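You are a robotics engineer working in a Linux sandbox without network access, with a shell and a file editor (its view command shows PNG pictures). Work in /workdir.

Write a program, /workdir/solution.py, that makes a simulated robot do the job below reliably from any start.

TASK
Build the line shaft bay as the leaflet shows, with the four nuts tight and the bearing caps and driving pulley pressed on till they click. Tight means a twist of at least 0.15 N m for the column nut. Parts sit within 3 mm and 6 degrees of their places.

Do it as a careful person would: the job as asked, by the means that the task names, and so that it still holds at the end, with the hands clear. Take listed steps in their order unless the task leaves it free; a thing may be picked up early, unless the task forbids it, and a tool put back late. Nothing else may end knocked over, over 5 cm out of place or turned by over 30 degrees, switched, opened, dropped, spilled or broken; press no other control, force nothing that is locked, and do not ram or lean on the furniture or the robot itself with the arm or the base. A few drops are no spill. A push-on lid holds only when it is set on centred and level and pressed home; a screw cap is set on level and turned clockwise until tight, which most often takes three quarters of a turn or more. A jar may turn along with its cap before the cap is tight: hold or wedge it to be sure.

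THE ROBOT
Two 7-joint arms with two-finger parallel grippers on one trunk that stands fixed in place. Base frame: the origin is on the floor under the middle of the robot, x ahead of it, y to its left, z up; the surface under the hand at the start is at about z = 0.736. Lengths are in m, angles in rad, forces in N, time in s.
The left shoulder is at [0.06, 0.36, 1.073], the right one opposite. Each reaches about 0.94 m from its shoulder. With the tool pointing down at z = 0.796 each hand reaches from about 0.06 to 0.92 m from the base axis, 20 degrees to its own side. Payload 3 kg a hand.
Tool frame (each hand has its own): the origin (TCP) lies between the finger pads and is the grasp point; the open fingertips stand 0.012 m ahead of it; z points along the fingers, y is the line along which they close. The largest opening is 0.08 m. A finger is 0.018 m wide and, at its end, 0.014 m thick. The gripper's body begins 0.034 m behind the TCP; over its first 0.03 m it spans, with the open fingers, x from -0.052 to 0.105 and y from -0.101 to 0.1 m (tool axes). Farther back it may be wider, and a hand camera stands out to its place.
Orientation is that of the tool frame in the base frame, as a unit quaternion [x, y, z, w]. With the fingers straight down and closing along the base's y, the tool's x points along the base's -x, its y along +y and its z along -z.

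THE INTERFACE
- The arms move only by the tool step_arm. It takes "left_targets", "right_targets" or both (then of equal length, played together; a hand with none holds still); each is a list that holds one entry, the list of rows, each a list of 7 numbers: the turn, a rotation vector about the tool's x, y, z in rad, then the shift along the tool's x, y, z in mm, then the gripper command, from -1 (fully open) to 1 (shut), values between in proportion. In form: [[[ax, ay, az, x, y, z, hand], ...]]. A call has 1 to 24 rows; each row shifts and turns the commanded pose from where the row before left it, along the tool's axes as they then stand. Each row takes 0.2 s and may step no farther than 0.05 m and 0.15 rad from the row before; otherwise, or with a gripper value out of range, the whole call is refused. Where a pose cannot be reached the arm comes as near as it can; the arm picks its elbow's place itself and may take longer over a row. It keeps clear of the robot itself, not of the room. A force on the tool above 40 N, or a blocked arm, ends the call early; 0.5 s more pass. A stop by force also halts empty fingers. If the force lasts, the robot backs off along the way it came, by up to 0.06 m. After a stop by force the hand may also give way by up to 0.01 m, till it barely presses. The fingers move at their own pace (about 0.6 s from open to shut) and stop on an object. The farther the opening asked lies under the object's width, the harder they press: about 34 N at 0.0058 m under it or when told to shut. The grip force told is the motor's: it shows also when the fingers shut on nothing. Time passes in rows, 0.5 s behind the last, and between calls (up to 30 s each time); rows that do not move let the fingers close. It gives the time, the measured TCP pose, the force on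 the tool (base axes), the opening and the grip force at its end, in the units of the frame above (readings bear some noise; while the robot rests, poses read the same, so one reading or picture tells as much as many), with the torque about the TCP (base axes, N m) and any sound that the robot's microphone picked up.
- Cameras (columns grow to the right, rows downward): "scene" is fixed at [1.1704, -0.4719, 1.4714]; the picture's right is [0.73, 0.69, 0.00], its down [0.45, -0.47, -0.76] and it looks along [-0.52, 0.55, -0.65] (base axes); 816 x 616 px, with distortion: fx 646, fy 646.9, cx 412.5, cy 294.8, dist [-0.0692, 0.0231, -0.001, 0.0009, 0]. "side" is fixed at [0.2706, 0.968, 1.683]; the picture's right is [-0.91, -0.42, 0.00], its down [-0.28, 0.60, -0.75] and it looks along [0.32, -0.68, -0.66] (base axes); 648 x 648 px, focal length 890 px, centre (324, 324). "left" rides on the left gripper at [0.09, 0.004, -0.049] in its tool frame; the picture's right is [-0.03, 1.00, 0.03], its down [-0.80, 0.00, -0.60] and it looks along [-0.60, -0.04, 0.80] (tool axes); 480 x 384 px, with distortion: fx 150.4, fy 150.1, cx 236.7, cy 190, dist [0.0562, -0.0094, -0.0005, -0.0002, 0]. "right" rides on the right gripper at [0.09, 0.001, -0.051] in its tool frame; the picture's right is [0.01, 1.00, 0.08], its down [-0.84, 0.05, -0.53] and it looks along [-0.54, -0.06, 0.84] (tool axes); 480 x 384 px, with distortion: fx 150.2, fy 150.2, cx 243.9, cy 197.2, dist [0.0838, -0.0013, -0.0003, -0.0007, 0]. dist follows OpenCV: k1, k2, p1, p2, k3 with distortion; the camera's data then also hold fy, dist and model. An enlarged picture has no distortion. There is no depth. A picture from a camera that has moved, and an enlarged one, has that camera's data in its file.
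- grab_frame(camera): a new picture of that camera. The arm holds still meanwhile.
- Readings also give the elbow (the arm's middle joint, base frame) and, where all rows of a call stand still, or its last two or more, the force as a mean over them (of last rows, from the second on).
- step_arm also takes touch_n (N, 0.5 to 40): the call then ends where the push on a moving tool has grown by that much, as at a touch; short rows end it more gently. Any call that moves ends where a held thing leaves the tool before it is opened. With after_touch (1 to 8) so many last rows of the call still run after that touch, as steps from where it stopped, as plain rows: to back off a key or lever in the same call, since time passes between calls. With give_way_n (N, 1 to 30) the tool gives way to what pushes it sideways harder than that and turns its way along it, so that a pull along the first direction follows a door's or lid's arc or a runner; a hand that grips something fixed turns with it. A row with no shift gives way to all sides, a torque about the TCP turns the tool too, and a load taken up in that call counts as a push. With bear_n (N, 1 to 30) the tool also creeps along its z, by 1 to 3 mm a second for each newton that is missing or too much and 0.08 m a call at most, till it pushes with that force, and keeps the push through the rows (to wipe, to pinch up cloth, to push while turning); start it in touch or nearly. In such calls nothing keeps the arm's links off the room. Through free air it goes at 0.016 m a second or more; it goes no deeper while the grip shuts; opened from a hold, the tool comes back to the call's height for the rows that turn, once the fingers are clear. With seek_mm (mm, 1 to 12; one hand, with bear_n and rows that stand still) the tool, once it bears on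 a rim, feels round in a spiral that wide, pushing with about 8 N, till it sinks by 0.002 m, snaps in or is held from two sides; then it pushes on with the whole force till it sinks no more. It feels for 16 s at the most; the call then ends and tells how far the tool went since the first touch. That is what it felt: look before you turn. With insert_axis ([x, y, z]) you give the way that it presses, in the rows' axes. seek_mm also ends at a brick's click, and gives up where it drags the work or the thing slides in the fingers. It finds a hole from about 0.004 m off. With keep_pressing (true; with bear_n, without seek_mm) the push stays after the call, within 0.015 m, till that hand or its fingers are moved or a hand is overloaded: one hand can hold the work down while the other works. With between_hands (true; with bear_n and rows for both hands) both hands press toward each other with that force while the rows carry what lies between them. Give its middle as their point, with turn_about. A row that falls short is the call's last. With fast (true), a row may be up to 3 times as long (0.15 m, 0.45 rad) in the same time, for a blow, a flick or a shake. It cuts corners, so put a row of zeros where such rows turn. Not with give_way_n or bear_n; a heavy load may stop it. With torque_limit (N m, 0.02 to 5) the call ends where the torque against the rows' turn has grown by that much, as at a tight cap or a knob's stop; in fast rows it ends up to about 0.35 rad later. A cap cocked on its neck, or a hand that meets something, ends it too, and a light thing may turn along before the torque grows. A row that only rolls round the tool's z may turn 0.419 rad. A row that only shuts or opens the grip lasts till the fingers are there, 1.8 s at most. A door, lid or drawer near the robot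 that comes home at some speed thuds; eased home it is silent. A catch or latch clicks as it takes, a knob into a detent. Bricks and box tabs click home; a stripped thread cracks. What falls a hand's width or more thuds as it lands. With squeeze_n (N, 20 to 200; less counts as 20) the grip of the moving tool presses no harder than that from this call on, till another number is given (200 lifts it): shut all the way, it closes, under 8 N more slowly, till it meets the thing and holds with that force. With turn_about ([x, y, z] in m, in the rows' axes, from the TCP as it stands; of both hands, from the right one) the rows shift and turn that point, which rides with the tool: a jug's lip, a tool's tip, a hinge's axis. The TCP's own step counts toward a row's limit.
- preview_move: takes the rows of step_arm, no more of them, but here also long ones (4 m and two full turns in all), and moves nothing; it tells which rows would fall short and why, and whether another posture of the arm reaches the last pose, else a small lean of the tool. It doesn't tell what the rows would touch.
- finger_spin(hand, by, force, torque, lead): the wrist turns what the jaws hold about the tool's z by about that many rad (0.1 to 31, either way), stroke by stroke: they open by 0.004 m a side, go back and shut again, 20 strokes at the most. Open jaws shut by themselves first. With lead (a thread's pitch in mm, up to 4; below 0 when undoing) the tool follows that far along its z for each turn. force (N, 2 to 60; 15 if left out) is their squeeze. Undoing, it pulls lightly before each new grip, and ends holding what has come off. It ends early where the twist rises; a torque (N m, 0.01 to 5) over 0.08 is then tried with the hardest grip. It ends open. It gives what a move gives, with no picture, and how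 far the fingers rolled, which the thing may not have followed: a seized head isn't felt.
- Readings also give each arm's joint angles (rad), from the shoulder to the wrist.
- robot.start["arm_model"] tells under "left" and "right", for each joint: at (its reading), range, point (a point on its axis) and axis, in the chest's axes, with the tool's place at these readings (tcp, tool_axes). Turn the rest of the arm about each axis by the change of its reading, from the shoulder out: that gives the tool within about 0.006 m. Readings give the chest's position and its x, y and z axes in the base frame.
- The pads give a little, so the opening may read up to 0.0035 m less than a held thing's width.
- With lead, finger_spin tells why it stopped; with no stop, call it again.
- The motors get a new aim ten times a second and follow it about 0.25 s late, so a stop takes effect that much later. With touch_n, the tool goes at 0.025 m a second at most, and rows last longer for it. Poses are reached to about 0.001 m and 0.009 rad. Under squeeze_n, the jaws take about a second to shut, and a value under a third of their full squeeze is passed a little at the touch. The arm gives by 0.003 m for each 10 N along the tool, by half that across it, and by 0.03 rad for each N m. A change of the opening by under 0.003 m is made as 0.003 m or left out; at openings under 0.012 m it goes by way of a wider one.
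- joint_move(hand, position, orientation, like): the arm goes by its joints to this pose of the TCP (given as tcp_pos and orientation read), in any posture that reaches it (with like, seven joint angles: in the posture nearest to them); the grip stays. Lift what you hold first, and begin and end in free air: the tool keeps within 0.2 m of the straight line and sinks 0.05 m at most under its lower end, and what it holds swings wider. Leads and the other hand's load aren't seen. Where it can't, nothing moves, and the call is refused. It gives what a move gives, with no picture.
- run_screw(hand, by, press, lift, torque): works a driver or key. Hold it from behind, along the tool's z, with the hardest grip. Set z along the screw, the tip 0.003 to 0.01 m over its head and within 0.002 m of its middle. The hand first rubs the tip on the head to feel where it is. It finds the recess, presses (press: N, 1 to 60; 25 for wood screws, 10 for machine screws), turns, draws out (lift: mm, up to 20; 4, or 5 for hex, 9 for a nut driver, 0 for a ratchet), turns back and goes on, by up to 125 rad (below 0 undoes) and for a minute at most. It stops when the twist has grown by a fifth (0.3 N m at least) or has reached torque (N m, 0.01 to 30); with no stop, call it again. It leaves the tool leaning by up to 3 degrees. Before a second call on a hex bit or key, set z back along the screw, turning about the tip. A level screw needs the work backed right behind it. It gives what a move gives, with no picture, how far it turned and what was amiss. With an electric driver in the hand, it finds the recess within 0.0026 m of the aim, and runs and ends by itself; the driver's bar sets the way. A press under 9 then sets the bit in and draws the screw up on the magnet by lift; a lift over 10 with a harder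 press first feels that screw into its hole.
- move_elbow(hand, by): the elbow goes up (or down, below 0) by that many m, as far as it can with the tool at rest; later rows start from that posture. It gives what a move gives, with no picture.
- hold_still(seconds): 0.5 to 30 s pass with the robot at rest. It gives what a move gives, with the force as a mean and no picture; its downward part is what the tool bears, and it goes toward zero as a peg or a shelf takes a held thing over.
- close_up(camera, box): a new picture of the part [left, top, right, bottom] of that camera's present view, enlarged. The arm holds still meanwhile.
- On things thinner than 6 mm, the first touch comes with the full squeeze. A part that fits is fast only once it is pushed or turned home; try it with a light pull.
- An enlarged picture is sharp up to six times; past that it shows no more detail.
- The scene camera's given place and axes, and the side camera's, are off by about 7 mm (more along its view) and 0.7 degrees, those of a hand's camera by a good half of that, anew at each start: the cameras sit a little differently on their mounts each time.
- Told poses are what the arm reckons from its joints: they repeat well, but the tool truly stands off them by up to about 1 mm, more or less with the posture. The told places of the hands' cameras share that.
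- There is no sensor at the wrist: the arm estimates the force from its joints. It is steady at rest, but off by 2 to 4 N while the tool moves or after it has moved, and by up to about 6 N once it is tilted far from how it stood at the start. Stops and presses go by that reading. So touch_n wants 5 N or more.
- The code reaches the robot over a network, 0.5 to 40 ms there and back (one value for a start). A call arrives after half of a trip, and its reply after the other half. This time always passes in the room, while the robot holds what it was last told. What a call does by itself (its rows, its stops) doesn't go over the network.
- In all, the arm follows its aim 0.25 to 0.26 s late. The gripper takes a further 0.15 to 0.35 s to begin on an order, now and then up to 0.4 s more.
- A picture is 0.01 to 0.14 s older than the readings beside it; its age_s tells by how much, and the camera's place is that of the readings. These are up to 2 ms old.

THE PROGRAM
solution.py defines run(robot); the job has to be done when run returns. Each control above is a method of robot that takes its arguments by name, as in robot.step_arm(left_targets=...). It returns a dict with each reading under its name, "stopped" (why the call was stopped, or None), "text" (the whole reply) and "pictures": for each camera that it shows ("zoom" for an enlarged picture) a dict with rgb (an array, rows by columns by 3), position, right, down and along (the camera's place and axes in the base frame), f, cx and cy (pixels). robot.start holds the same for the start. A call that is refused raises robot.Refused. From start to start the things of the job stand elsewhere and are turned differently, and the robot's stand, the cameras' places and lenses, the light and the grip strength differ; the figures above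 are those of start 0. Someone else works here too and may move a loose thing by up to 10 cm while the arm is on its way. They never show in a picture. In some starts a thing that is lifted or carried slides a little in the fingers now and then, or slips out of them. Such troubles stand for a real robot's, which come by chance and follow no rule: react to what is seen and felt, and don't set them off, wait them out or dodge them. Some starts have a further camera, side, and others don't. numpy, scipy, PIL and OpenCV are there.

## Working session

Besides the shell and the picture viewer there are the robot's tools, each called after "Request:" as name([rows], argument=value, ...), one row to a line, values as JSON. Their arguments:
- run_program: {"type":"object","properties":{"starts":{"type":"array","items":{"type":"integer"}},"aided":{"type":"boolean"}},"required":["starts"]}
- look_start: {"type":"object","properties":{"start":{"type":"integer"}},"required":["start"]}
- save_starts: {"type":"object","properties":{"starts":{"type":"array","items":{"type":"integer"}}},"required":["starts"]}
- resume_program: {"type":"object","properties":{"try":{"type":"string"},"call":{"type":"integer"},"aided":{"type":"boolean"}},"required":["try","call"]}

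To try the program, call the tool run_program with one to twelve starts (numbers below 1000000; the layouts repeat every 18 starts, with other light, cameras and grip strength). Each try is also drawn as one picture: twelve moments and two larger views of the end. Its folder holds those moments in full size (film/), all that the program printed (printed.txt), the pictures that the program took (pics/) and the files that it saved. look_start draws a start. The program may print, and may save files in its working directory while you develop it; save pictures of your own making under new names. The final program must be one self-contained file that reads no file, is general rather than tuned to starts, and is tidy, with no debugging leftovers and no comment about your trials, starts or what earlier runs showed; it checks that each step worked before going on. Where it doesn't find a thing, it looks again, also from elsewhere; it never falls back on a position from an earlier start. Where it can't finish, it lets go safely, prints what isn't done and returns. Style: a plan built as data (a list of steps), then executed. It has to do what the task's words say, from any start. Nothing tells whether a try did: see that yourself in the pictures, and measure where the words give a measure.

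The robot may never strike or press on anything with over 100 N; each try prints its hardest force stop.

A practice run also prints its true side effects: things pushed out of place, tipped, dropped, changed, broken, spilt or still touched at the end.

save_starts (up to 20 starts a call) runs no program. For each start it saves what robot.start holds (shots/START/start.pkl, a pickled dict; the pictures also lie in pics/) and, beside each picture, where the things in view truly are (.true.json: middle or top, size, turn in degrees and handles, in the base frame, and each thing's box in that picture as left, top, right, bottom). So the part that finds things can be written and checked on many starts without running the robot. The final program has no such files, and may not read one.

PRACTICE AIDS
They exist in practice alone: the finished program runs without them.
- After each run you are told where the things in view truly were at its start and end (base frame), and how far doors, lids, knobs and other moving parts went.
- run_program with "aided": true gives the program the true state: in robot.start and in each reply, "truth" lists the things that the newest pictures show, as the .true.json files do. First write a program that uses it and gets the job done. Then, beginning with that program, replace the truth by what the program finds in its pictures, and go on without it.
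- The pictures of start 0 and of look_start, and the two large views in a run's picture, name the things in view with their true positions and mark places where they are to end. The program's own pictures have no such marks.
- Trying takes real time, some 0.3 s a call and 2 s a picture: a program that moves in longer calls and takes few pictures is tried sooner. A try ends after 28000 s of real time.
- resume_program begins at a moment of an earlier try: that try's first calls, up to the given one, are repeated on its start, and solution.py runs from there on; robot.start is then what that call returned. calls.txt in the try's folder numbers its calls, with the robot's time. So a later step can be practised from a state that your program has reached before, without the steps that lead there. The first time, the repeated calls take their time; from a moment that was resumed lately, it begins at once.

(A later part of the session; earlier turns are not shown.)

Request:
run_program(starts=[127,131,132,133,134,135,136,137,138,139,140,141])

```text
start 127: the program ran to its end; ended at 1692 s after 1155 calls; force stops 0; side effects: none; picture: runs/052_start127/film.png
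truly, at the start (base frame, m): bay floor middle [0.807, -0.135, 0.753], turned -106.0 degrees; bay column middle [0.818, 0.034, 0.805], turned -53.0 degrees; bay column middle [0.893, 0.085, 0.805], turned -89.0 degrees; bay column middle [0.788, -0.302, 0.805], turned -71.0 degrees; bay column middle [0.892, -0.383, 0.805], turned -109.0 degrees; bay girder middle [0.77, 0.234, 0.749], turned -99.0 degrees; shaft bearing middle [0.571, 0.089, 0.753], turned 80.0 degrees; bay girder middle [0.778, 0.319, 0.749], turned -111.0 degrees; shaft bearing middle [0.719, 0.115, 0.753], turned 52.0 degrees; line shaft middle [0.711, -0.425, 0.771], turned 172.0 degrees; column nut middle [0.633, -0.122, 0.746], turned -104.0 degrees; column nut middle [0.673, -0.032, 0.746], turned -66.0 degrees; column nut middle [0.561, -0.047, 0.746], turned -101.0 degrees; column nut middle [0.612, -0.238, 0.746], turned -118.0 degrees; bearing cap middle [0.661, 0.099, 0.75], turned -80.0 degrees; bearing cap middle [0.806, 0.148, 0.75], turned -94.0 degrees
truly, at the end (base frame, m): bay floor middle [0.807, -0.135, 0.753], turned -106.0 degrees; bay column middle [0.881, -0.078, 0.825], turned -108.0 degrees; bay column middle [0.733, -0.191, 0.825], turned -107.0 degrees; bay column middle [0.838, -0.222, 0.825], turned -17.0 degrees; bay column middle [0.775, -0.047, 0.825], turned -18.0 degrees; bay girder middle [0.828, -0.063, 0.874], turned 74.0 degrees; shaft bearing middle [0.786, -0.207, 0.894], turned 73.0 degrees; bay girder middle [0.786, -0.207, 0.874], turned 75.0 degrees; shaft bearing middle [0.829, -0.063, 0.894], turned 74.0 degrees; line shaft middle [0.803, -0.147, 0.896], turned 163.0 degrees; column nut middle [0.838, -0.222, 0.887], turned -122.0 degrees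; column nut middle [0.881, -0.078, 0.887], turned 7.0 degrees; column nut middle [0.775, -0.047, 0.887], turned -119.0 degrees; column nut middle [0.733, -0.191, 0.887], turned -118.0 degrees; bearing cap middle [0.829, -0.063, 0.914], turned -105.0 degrees; bearing cap middle [0.786, -0.207, 0.914], turned 74.0 degrees
359 right girder: the girder slipped out of the fingers
calls 1155 real 2128

start 131: the program ran to its end; ended at 1590 s after 1070 calls; force stops 0; side effects: none; picture: runs/052_start131/film.png
truly, at the start (base frame, m): bay floor middle [0.769, -0.215, 0.764], turned -97.0 degrees; bay column middle [0.75, -0.044, 0.816], turned -109.0 degrees; bay column middle [0.84, 0.028, 0.816], turned -116.0 degrees; bay column middle [0.817, -0.412, 0.816], turned -117.0 degrees; bay column middle [0.775, -0.447, 0.816], turned -74.0 degrees; bay girder middle [0.759, 0.156, 0.76], turned -99.0 degrees; shaft bearing middle [0.647, -0.002, 0.764], turned -93.0 degrees; bay girder middle [0.769, 0.224, 0.76], turned -99.0 degrees; shaft bearing middle [0.798, 0.1, 0.764], turned -89.0 degrees; line shaft middle [0.66, -0.471, 0.782], turned 177.0 degrees; column nut middle [0.559, -0.12, 0.757], turned -131.0 degrees; column nut middle [0.641, -0.112, 0.757], turned -116.0 degrees; column nut middle [0.635, -0.205, 0.757], turned -150.0 degrees; column nut middle [0.53, -0.169, 0.757], turned -80.0 degrees; bearing cap middle [0.629, 0.082, 0.761], turned -77.0 degrees; bearing cap middle [0.715, 0.01, 0.761], turned -103.0 degrees
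truly, at the end (base frame, m): bay floor middle [0.769, -0.215, 0.764], turned -97.0 degrees; bay column middle [0.834, -0.147, 0.836], turned 172.0 degrees; bay column middle [0.706, -0.282, 0.836], turned -99.0 degrees; bay column middle [0.724, -0.134, 0.836], turned -8.0 degrees; bay column middle [0.815, -0.296, 0.836], turned -98.0 degrees; bay girder middle [0.778, -0.141, 0.885], turned 83.0 degrees; shaft bearing middle [0.779, -0.141, 0.905], turned -97.0 degrees; bay girder middle [0.761, -0.29, 0.885], turned 83.0 degrees; shaft bearing middle [0.761, -0.29, 0.905], turned -97.0 degrees; line shaft middle [0.768, -0.229, 0.907], turned 173.0 degrees; column nut middle [0.724, -0.134, 0.898], turned -159.0 degrees; column nut middle [0.834, -0.147, 0.898], turned -131.0 degrees; column nut middle [0.815, -0.296, 0.898], turned -149.0 degrees; column nut middle [0.706, -0.282, 0.898], turned -124.0 degrees; bearing cap middle [0.761, -0.29, 0.924], turned -98.0 degrees; bearing cap middle [0.779, -0.141, 0.924], turned -97.0 degrees
calls 1070 real 2025

start 132: the program ran to its end; ended at 2032 s after 1218 calls; force stops 0; side effects: none; picture: runs/052_start132/film.png
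truly, at the start (base frame, m): bay floor middle [0.751, -0.05, 0.759], turned -85.0 degrees; bay column middle [0.83, 0.154, 0.811], turned -123.0 degrees; bay column middle [0.881, 0.275, 0.811], turned -138.0 degrees; bay column middle [0.913, -0.196, 0.811], turned -66.0 degrees; bay column middle [0.831, -0.217, 0.811], turned -70.0 degrees; bay girder middle [0.703, 0.312, 0.756], turned -85.0 degrees; shaft bearing middle [0.69, 0.176, 0.759], turned -89.0 degrees; bay girder middle [0.735, 0.447, 0.756], turned -69.0 degrees; shaft bearing middle [0.825, 0.197, 0.759], turned -94.0 degrees; line shaft middle [0.746, -0.325, 0.777], turned 165.0 degrees; column nut middle [0.558, 0.013, 0.752], turned -113.0 degrees; column nut middle [0.567, 0.086, 0.752], turned -84.0 degrees; column nut middle [0.566, -0.05, 0.752], turned -54.0 degrees; column nut middle [0.584, -0.159, 0.752], turned -92.0 degrees; bearing cap middle [0.725, 0.251, 0.756], turned -88.0 degrees; bearing cap middle [0.564, 0.227, 0.756], turned -99.0 degrees
truly, at the end (base frame, m): bay floor middle [0.751, -0.05, 0.759], turned -85.0 degrees; bay column middle [0.798, 0.03, 0.831], turned -85.0 degrees; bay column middle [0.689, 0.019, 0.831], turned -176.0 degrees; bay column middle [0.703, -0.132, 0.831], turned 4.0 degrees; bay column middle [0.813, -0.121, 0.831], turned -86.0 degrees; bay girder middle [0.745, 0.024, 0.881], turned -84.0 degrees; shaft bearing middle [0.744, 0.024, 0.9], turned -85.0 degrees; bay girder middle [0.758, -0.128, 0.881], turned 96.0 degrees; shaft bearing middle [0.758, -0.129, 0.9], turned -84.0 degrees; line shaft middle [0.752, -0.068, 0.902], turned -174.0 degrees; column nut middle [0.689, 0.019, 0.893], turned -143.0 degrees; column nut middle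 [0.798, 0.03, 0.893], turned -100.0 degrees; column nut middle [0.703, -0.133, 0.893], turned -86.0 degrees; column nut middle [0.813, -0.123, 0.893], turned -137.0 degrees; bearing cap middle [0.744, 0.024, 0.92], turned -84.0 degrees; bearing cap middle [0.758, -0.129, 0.92], turned -85.0 degrees
317 right girder: the girder slipped out of the fingers
789 left cap: the cap slipped out of the fingers
991 driving pulley: the pulley sits askew in the fingers
1097 driving pulley: the pulley slipped out of the fingers
1110 driving pulley: no hand can bring a pulley to its place
1124 driving pulley: no hand can bring a pulley to its place
1138 driving pulley: no hand can bring a pulley to its place
1153 driving pulley: no hand can bring a pulley to its place
1167 driving pulley: no hand can bring a pulley to its place
1186 driving pulley: no hand can bring a pulley to its place
1201 driving pulley: no hand can bring a pulley to its place
1216 driving pulley: no hand can bring a pulley to its place
1216 FAILED 17
calls 1218 real 2533

start 133: the program ran to its end; ended at 1667 s after 1138 calls; force stops 0; side effects: none; picture: runs/052_start133/film.png
truly, at the start (base frame, m): bay floor middle [0.733, -0.265, 0.749], turned -114.0 degrees; bay column middle [0.842, -0.059, 0.801], turned -87.0 degrees; bay column middle [0.91, 0.048, 0.801], turned -74.0 degrees; bay column middle [0.798, -0.475, 0.801], turned -92.0 degrees; bay column middle [0.868, -0.503, 0.801], turned -84.0 degrees; bay girder middle [0.785, 0.088, 0.746], turned -101.0 degrees; shaft bearing middle [0.697, -0.046, 0.749], turned -129.0 degrees; bay girder middle [0.875, 0.215, 0.746], turned -96.0 degrees; shaft bearing middle [0.762, -0.022, 0.749], turned -113.0 degrees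; line shaft middle [0.629, -0.583, 0.767], turned 155.0 degrees; column nut middle [0.567, -0.143, 0.742], turned -116.0 degrees; column nut middle [0.588, -0.089, 0.742], turned -92.0 degrees; column nut middle [0.551, -0.186, 0.742], turned -119.0 degrees; column nut middle [0.578, -0.282, 0.742], turned -75.0 degrees; bearing cap middle [0.724, 0.042, 0.746], turned -81.0 degrees; bearing cap middle [0.662, 0.014, 0.746], turned -74.0 degrees
truly, at the end (base frame, m): bay floor middle [0.733, -0.265, 0.749], turned -114.0 degrees; bay column middle [0.713, -0.174, 0.821], turned -25.0 degrees; bay column middle [0.653, -0.312, 0.821], turned -115.0 degrees; bay column middle [0.814, -0.218, 0.821], turned -25.0 degrees; bay column middle [0.754, -0.356, 0.821], turned -115.0 degrees; bay girder middle [0.764, -0.197, 0.871], turned 67.0 degrees; shaft bearing middle [0.764, -0.197, 0.89], turned -114.0 degrees; bay girder middle [0.704, -0.334, 0.871], turned 67.0 degrees; shaft bearing middle [0.703, -0.334, 0.89], turned -113.0 degrees; line shaft middle [0.728, -0.279, 0.892], turned 156.0 degrees; column nut middle [0.814, -0.218, 0.883], turned -143.0 degrees; column nut middle [0.713, -0.174, 0.883], turned -118.0 degrees; column nut middle [0.653, -0.312, 0.883], turned -161.0 degrees; column nut middle [0.754, -0.356, 0.883], turned -72.0 degrees; bearing cap middle [0.703, -0.334, 0.91], turned -113.0 degrees; bearing cap middle [0.764, -0.197, 0.91], turned -114.0 degrees
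981 driving pulley: the pulley slipped out of the fingers
998 driving pulley: the right arm fell short of its aim
1009 driving pulley: the right arm fell short of its aim
1020 driving pulley: the right arm fell short of its aim
1038 driving pulley: the pulley slipped out of the fingers
calls 1138 real 2059

start 134: the program ran to its end; ended at 1411 s after 918 calls; force stops 0; side effects: none; picture: runs/052_start134/film.png
truly, at the start (base frame, m): bay floor middle [0.774, 0.131, 0.757], turned -81.0 degrees; bay column middle [0.741, 0.316, 0.809], turned -87.0 degrees; bay column middle [0.757, 0.387, 0.809], turned -57.0 degrees; bay column middle [0.889, -0.038, 0.809], turned -114.0 degrees; bay column middle [0.883, -0.124, 0.809], turned -109.0 degrees; bay girder middle [0.547, 0.427, 0.753], turned -76.0 degrees; shaft bearing middle [0.67, 0.347, 0.757], turned -76.0 degrees; bay girder middle [0.514, 0.522, 0.753], turned -67.0 degrees; shaft bearing middle [0.559, 0.159, 0.757], turned 95.0 degrees; line shaft middle [0.809, -0.161, 0.775], turned -176.0 degrees; column nut middle [0.643, 0.125, 0.75], turned -68.0 degrees; column nut middle [0.599, 0.216, 0.75], turned -97.0 degrees; column nut middle [0.606, 0.072, 0.75], turned -76.0 degrees; column nut middle [0.586, -0.023, 0.75], turned -47.0 degrees; bearing cap middle [0.708, 0.458, 0.754], turned 66.0 degrees; bearing cap middle [0.596, 0.393, 0.754], turned -61.0 degrees
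truly, at the end (base frame, m): bay floor middle [0.774, 0.131, 0.757], turned -81.0 degrees; bay column middle [0.839, 0.065, 0.829], turned -82.0 degrees; bay column middle [0.817, 0.214, 0.829], turned 8.0 degrees; bay column middle [0.731, 0.049, 0.829], turned -83.0 degrees; bay column middle [0.708, 0.197, 0.829], turned -83.0 degrees; bay girder middle [0.764, 0.205, 0.878], turned -81.0 degrees; shaft bearing middle [0.764, 0.205, 0.898], turned -81.0 degrees; bay girder middle [0.785, 0.057, 0.878], turned -80.0 degrees; shaft bearing middle [0.785, 0.057, 0.898], turned 99.0 degrees; line shaft middle [0.776, 0.118, 0.9], turned 8.0 degrees; column nut middle [0.708, 0.197, 0.891], turned -123.0 degrees; column nut middle [0.817, 0.214, 0.891], turned -120.0 degrees; column nut middle [0.839, 0.065, 0.891], turned -98.0 degrees; column nut middle [0.731, 0.049, 0.891], turned -56.0 degrees; bearing cap middle [0.785, 0.057, 0.918], turned -81.0 degrees; bearing cap middle [0.764, 0.205, 0.918], turned -80.0 degrees
calls 918 real 1797

start 135: the program ran to its end; ended at 1527 s after 1055 calls; force stops 0; side effects: none; picture: runs/052_start135/film.png
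truly, at the start (base frame, m): bay floor middle [0.738, -0.06, 0.748], turned -80.0 degrees; bay column middle [0.819, 0.11, 0.799], turned -87.0 degrees; bay column middle [0.807, 0.188, 0.799], turned -65.0 degrees; bay column middle [0.798, -0.269, 0.799], turned -58.0 degrees; bay column middle [0.92, -0.358, 0.799], turned -84.0 degrees; bay girder middle [0.74, 0.282, 0.744], turned -102.0 degrees; shaft bearing middle [0.737, 0.154, 0.747], turned 68.0 degrees; bay girder middle [0.771, 0.384, 0.744], turned -79.0 degrees; shaft bearing middle [0.702, 0.244, 0.747], turned -101.0 degrees; line shaft middle [0.703, -0.391, 0.765], turned -171.0 degrees; column nut middle [0.594, -0.001, 0.741], turned -86.0 degrees; column nut middle [0.593, 0.049, 0.741], turned -94.0 degrees; column nut middle [0.628, -0.22, 0.741], turned -67.0 degrees; column nut middle [0.562, -0.188, 0.741], turned -66.0 degrees; bearing cap middle [0.691, 0.113, 0.744], turned 79.0 degrees; bearing cap middle [0.624, 0.085, 0.744], turned -127.0 degrees
truly, at the end (base frame, m): bay floor middle [0.738, -0.06, 0.748], turned -80.0 degrees; bay column middle [0.671, 0.004, 0.819], turned -82.0 degrees; bay column middle [0.78, 0.023, 0.819], turned -81.0 degrees; bay column middle [0.805, -0.124, 0.819], turned -81.0 degrees; bay column middle [0.697, -0.143, 0.819], turned -82.0 degrees; bay girder middle [0.726, 0.014, 0.869], turned -79.0 degrees; shaft bearing middle [0.726, 0.014, 0.888], turned 100.0 degrees; bay girder middle [0.752, -0.134, 0.869], turned 100.0 degrees; shaft bearing middle [0.752, -0.134, 0.888], turned 100.0 degrees; line shaft middle [0.741, -0.072, 0.89], turned -170.0 degrees; column nut middle [0.697, -0.143, 0.881], turned -113.0 degrees; column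 nut middle [0.78, 0.023, 0.881], turned -135.0 degrees; column nut middle [0.805, -0.124, 0.881], turned 28.0 degrees; column nut middle [0.671, 0.004, 0.881], turned -61.0 degrees; bearing cap middle [0.726, 0.014, 0.908], turned 100.0 degrees; bearing cap middle [0.752, -0.134, 0.908], turned -80.0 degrees
calls 1055 real 1894

start 136: the program ran to its end; ended at 1598 s after 1064 calls; force stops 0; side effects: none; picture: runs/052_start136/film.png
truly, at the start (base frame, m): bay floor middle [0.738, -0.098, 0.755], turned -89.0 degrees; bay column middle [0.839, 0.057, 0.807], turned -114.0 degrees; bay column middle [0.803, 0.108, 0.807], turned -116.0 degrees; bay column middle [0.846, -0.269, 0.807], turned -66.0 degrees; bay column middle [0.928, -0.373, 0.807], turned -53.0 degrees; bay girder middle [0.802, 0.229, 0.751], turned -86.0 degrees; shaft bearing middle [0.674, 0.07, 0.755], turned -110.0 degrees; bay girder middle [0.814, 0.361, 0.751], turned -138.0 degrees; shaft bearing middle [0.84, 0.164, 0.755], turned -52.0 degrees; line shaft middle [0.695, -0.36, 0.773], turned 165.0 degrees; column nut middle [0.581, -0.059, 0.748], turned -74.0 degrees; column nut middle [0.579, 0.041, 0.748], turned -130.0 degrees; column nut middle [0.554, -0.155, 0.748], turned -134.0 degrees; column nut middle [0.565, -0.259, 0.748], turned -74.0 degrees; bearing cap middle [0.756, 0.141, 0.752], turned -96.0 degrees; bearing cap middle [0.648, 0.117, 0.752], turned -87.0 degrees
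truly, at the end (base frame, m): bay floor middle [0.738, -0.098, 0.755], turned -89.0 degrees; bay column middle [0.684, -0.174, 0.827], turned -91.0 degrees; bay column middle [0.682, -0.024, 0.827], turned 180.0 degrees; bay column middle [0.792, -0.022, 0.827], turned -90.0 degrees; bay column middle [0.794, -0.172, 0.827], turned -90.0 degrees; bay girder middle [0.737, -0.023, 0.876], turned -88.0 degrees; shaft bearing middle [0.737, -0.024, 0.896], turned -88.0 degrees; bay girder middle [0.74, -0.174, 0.876], turned 92.0 degrees; shaft bearing middle [0.739, -0.174, 0.896], turned -89.0 degrees; line shaft middle [0.738, -0.111, 0.898], turned -179.0 degrees; column nut middle [0.792, -0.022, 0.889], turned -89.0 degrees; column nut middle [0.682, -0.024, 0.889], turned -161.0 degrees; column nut middle [0.794, -0.172, 0.889], turned -166.0 degrees; column nut middle [0.684, -0.174, 0.889], turned -91.0 degrees; bearing cap middle [0.739, -0.174, 0.916], turned 90.0 degrees; bearing cap middle [0.737, -0.024, 0.916], turned -88.0 degrees
calls 1064 real 1966

start 137: the program ran to its end; ended at 1811 s after 1153 calls; force stops 0; side effects: none; picture: runs/052_start137/film.png
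truly, at the start (base frame, m): bay floor middle [0.745, -0.092, 0.758], turned -73.0 degrees; bay column middle [0.824, 0.066, 0.81], turned -79.0 degrees; bay column middle [0.833, 0.13, 0.81], turned -97.0 degrees; bay column middle [0.869, -0.349, 0.81], turned -96.0 degrees; bay column middle [0.836, -0.42, 0.81], turned -57.0 degrees; bay girder middle [0.823, 0.187, 0.754], turned -93.0 degrees; shaft bearing middle [0.677, 0.052, 0.757], turned -66.0 degrees; bay girder middle [0.817, 0.3, 0.754], turned -109.0 degrees; shaft bearing middle [0.693, 0.136, 0.757], turned -105.0 degrees; line shaft middle [0.715, -0.445, 0.775], turned 154.0 degrees; column nut middle [0.549, -0.089, 0.751], turned -73.0 degrees; column nut middle [0.574, 0.026, 0.751], turned -64.0 degrees; column nut middle [0.564, -0.201, 0.751], turned -85.0 degrees; column nut middle [0.539, -0.254, 0.751], turned -83.0 degrees; bearing cap middle [0.756, 0.133, 0.755], turned -123.0 degrees; bearing cap middle [0.636, 0.15, 0.755], turned -55.0 degrees
truly, at the end (base frame, m): bay floor middle [0.745, -0.092, 0.758], turned -73.0 degrees; bay column middle [0.776, -0.004, 0.83], turned -164.0 degrees; bay column middle [0.714, -0.18, 0.83], turned -165.0 degrees; bay column middle [0.819, -0.148, 0.83], turned -74.0 degrees; bay column middle [0.671, -0.036, 0.83], turned -74.0 degrees; bay girder middle [0.768, -0.164, 0.879], turned 108.0 degrees; shaft bearing middle [0.724, -0.021, 0.898], turned -73.0 degrees; bay girder middle [0.724, -0.021, 0.879], turned -73.0 degrees; shaft bearing middle [0.768, -0.164, 0.898], turned -73.0 degrees; line shaft middle [0.749, -0.104, 0.9], turned -163.0 degrees; column nut middle [0.819, -0.148, 0.892], turned -105.0 degrees; column nut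 middle [0.776, -0.004, 0.892], turned -79.0 degrees; column nut middle [0.714, -0.18, 0.892], turned 21.0 degrees; column nut middle [0.671, -0.036, 0.892], turned -111.0 degrees; bearing cap middle [0.768, -0.164, 0.918], turned 107.0 degrees; bearing cap middle [0.724, -0.021, 0.918], turned -72.0 degrees
166 far right column: the column slipped out of the fingers
551 far right nut: the nut slipped out of the fingers
calls 1153 real 2141

start 138: the program ran to its end; ended at 1741 s after 1123 calls; force stops 0; side effects: none; picture: runs/052_start138/film.png
truly, at the start (base frame, m): bay floor middle [0.802, 0.139, 0.764], turned -94.0 degrees; bay column middle [0.793, 0.332, 0.816], turned -47.0 degrees; bay column middle [0.788, 0.447, 0.816], turned -79.0 degrees; bay column middle [0.869, -0.055, 0.816], turned -80.0 degrees; bay column middle [0.935, -0.113, 0.816], turned -102.0 degrees; bay girder middle [0.7, 0.475, 0.761], turned -62.0 degrees; shaft bearing middle [0.627, 0.359, 0.764], turned -71.0 degrees; bay girder middle [0.58, 0.614, 0.761], turned -86.0 degrees; shaft bearing middle [0.575, 0.282, 0.764], turned 101.0 degrees; line shaft middle [0.811, -0.175, 0.782], turned -173.0 degrees; column nut middle [0.657, 0.158, 0.757], turned -63.0 degrees; column nut middle [0.6, 0.247, 0.757], turned -97.0 degrees; column nut middle [0.567, 0.114, 0.757], turned -110.0 degrees; column nut middle [0.754, -0.031, 0.757], turned -35.0 degrees; bearing cap middle [0.644, 0.198, 0.761], turned -78.0 degrees; bearing cap middle [0.733, 0.399, 0.761], turned 98.0 degrees
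truly, at the end (base frame, m): bay floor middle [0.802, 0.139, 0.764], turned -94.0 degrees; bay column middle [0.862, 0.211, 0.836], turned -5.0 degrees; bay column middle [0.851, 0.061, 0.836], turned -95.0 degrees; bay column middle [0.753, 0.218, 0.836], turned -5.0 degrees; bay column middle [0.742, 0.068, 0.836], turned -95.0 degrees; bay girder middle [0.808, 0.214, 0.886], turned -93.0 degrees; shaft bearing middle [0.809, 0.215, 0.905], turned -93.0 degrees; bay girder middle [0.797, 0.064, 0.886], turned -93.0 degrees; shaft bearing middle [0.797, 0.064, 0.905], turned 86.0 degrees; line shaft middle [0.802, 0.128, 0.907], turned -4.0 degrees; column nut middle [0.862, 0.211, 0.898], turned -68.0 degrees; column nut middle [0.753, 0.218, 0.898], turned -119.0 degrees; column nut middle [0.742, 0.068, 0.898], turned -131.0 degrees; column nut middle [0.851, 0.061, 0.898], turned 50.0 degrees; bearing cap middle [0.797, 0.064, 0.925], turned -94.0 degrees; bearing cap middle [0.809, 0.215, 0.925], turned 87.0 degrees
calls 1123 real 2125

start 139: the program ran to its end; ended at 1655 s after 1104 calls; force stops 0; side effects: none; picture: runs/052_start139/film.png
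truly, at the start (base frame, m): bay floor middle [0.75, -0.132, 0.754], turned -79.0 degrees; bay column middle [0.784, 0.083, 0.805], turned -104.0 degrees; bay column middle [0.917, 0.078, 0.805], turned -88.0 degrees; bay column middle [0.895, -0.272, 0.805], turned -71.0 degrees; bay column middle [0.851, -0.385, 0.805], turned -95.0 degrees; bay girder middle [0.709, 0.2, 0.75], turned -101.0 degrees; shaft bearing middle [0.691, 0.09, 0.753], turned -80.0 degrees; bay girder middle [0.664, 0.286, 0.75], turned -84.0 degrees; shaft bearing middle [0.859, 0.199, 0.753], turned -73.0 degrees; line shaft middle [0.672, -0.419, 0.771], turned -170.0 degrees; column nut middle [0.547, -0.09, 0.747], turned -132.0 degrees; column nut middle [0.634, 0.04, 0.747], turned -121.0 degrees; column nut middle [0.588, -0.127, 0.747], turned -116.0 degrees; column nut middle [0.614, -0.217, 0.747], turned -128.0 degrees; bearing cap middle [0.562, -0.014, 0.75], turned -99.0 degrees; bearing cap middle [0.571, 0.103, 0.75], turned -91.0 degrees
truly, at the end (base frame, m): bay floor middle [0.75, -0.132, 0.754], turned -79.0 degrees; bay column middle [0.682, -0.068, 0.825], turned -170.0 degrees; bay column middle [0.71, -0.216, 0.825], turned -81.0 degrees; bay column middle [0.818, -0.196, 0.825], turned -81.0 degrees; bay column middle [0.79, -0.048, 0.825], turned -81.0 degrees; bay girder middle [0.737, -0.058, 0.875], turned -78.0 degrees; shaft bearing middle [0.737, -0.058, 0.894], turned -78.0 degrees; bay girder middle [0.764, -0.206, 0.875], turned 101.0 degrees; shaft bearing middle [0.764, -0.206, 0.894], turned -79.0 degrees; line shaft middle [0.753, -0.144, 0.896], turned -169.0 degrees; column nut middle [0.682, -0.068, 0.887], turned -139.0 degrees; column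 nut middle [0.79, -0.048, 0.887], turned -172.0 degrees; column nut middle [0.818, -0.196, 0.887], turned -152.0 degrees; column nut middle [0.71, -0.216, 0.887], turned -30.0 degrees; bearing cap middle [0.764, -0.206, 0.914], turned -79.0 degrees; bearing cap middle [0.737, -0.058, 0.914], turned -79.0 degrees
272 left girder: the girder slipped out of the fingers
466 far right nut: the fingers missed the nut
561 near left nut: the nut slipped out of the fingers
calls 1104 real 2075

start 140: the program ran to its end; ended at 1568 s after 1047 calls; force stops 0; side effects: none; picture: runs/052_start140/film.png
truly, at the start (base frame, m): bay floor middle [0.759, -0.131, 0.756], turned -94.0 degrees; bay column middle [0.888, 0.051, 0.808], turned -119.0 degrees; bay column middle [0.932, 0.147, 0.808], turned -147.0 degrees; bay column middle [0.842, -0.383, 0.808], turned -73.0 degrees; bay column middle [0.866, -0.465, 0.808], turned -59.0 degrees; bay girder middle [0.731, 0.226, 0.752], turned -99.0 degrees; shaft bearing middle [0.632, 0.055, 0.755], turned 89.0 degrees; bay girder middle [0.815, 0.31, 0.752], turned -75.0 degrees; shaft bearing middle [0.62, 0.108, 0.755], turned -100.0 degrees; line shaft middle [0.692, -0.404, 0.774], turned 146.0 degrees; column nut middle [0.596, -0.03, 0.749], turned -113.0 degrees; column nut middle [0.597, -0.098, 0.749], turned -96.0 degrees; column nut middle [0.602, -0.175, 0.749], turned -61.0 degrees; column nut middle [0.56, -0.181, 0.749], turned -88.0 degrees; bearing cap middle [0.832, 0.137, 0.753], turned 112.0 degrees; bearing cap middle [0.787, 0.102, 0.753], turned -81.0 degrees
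truly, at the end (base frame, m): bay floor middle [0.759, -0.131, 0.756], turned -94.0 degrees; bay column middle [0.71, -0.053, 0.828], turned 174.0 degrees; bay column middle [0.699, -0.202, 0.828], turned 174.0 degrees; bay column middle [0.819, -0.06, 0.828], turned -95.0 degrees; bay column middle [0.809, -0.21, 0.828], turned -95.0 degrees; bay girder middle [0.765, -0.057, 0.877], turned -94.0 degrees; shaft bearing middle [0.766, -0.057, 0.896], turned 86.0 degrees; bay girder middle [0.754, -0.206, 0.877], turned 87.0 degrees; shaft bearing middle [0.755, -0.206, 0.896], turned -94.0 degrees; line shaft middle [0.759, -0.144, 0.899], turned 176.0 degrees; column nut middle [0.71, -0.052, 0.89], turned -120.0 degrees; column nut middle [0.819, -0.06, 0.89], turned -130.0 degrees; column nut middle [0.809, -0.21, 0.89], turned -83.0 degrees; column nut middle [0.699, -0.202, 0.89], turned -111.0 degrees; bearing cap middle [0.755, -0.206, 0.916], turned 85.0 degrees; bearing cap middle [0.766, -0.057, 0.916], turned -94.0 degrees
calls 1047 real 1927

start 141: the program ran to its end; ended at 1487 s after 1054 calls; force stops 0; side effects: none; picture: runs/052_start141/film.png
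truly, at the start (base frame, m): bay floor middle [0.717, -0.124, 0.758], turned -109.0 degrees; bay column middle [0.812, 0.088, 0.81], turned -62.0 degrees; bay column middle [0.907, 0.127, 0.81], turned -136.0 degrees; bay column middle [0.819, -0.327, 0.81], turned -88.0 degrees; bay column middle [0.84, -0.404, 0.81], turned -113.0 degrees; bay girder middle [0.776, 0.18, 0.754], turned -82.0 degrees; shaft bearing middle [0.824, 0.008, 0.757], turned -109.0 degrees; bay girder middle [0.67, 0.295, 0.754], turned -145.0 degrees; shaft bearing middle [0.764, 0.058, 0.757], turned -81.0 degrees; line shaft middle [0.669, -0.456, 0.776], turned 151.0 degrees; column nut middle [0.557, -0.091, 0.751], turned -82.0 degrees; column nut middle [0.686, 0.075, 0.751], turned -117.0 degrees; column nut middle [0.582, -0.057, 0.751], turned -73.0 degrees; column nut middle [0.612, -0.282, 0.751], turned -118.0 degrees; bearing cap middle [0.612, -0.001, 0.755], turned -103.0 degrees; bearing cap middle [0.637, 0.044, 0.755], turned -76.0 degrees
truly, at the end (base frame, m): bay floor middle [0.717, -0.124, 0.758], turned -109.0 degrees; bay column middle [0.689, -0.036, 0.83], turned -110.0 degrees; bay column middle [0.641, -0.178, 0.83], turned 160.0 degrees; bay column middle [0.793, -0.071, 0.83], turned -20.0 degrees; bay column middle [0.745, -0.213, 0.83], turned -19.0 degrees; bay girder middle [0.742, -0.055, 0.879], turned -109.0 degrees; shaft bearing middle [0.742, -0.054, 0.898], turned -109.0 degrees; bay girder middle [0.693, -0.196, 0.879], turned 72.0 degrees; shaft bearing middle [0.693, -0.196, 0.898], turned 71.0 degrees; line shaft middle [0.713, -0.137, 0.901], turned 161.0 degrees; column nut middle [0.641, -0.178, 0.892], turned -138.0 degrees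; column nut middle [0.793, -0.071, 0.892], turned -161.0 degrees; column nut middle [0.689, -0.036, 0.892], turned -99.0 degrees; column nut middle [0.745, -0.213, 0.892], turned 170.0 degrees; bearing cap middle [0.693, -0.196, 0.918], turned -109.0 degrees; bearing cap middle [0.742, -0.054, 0.918], turned -109.0 degrees
calls 1054 real 1830
```

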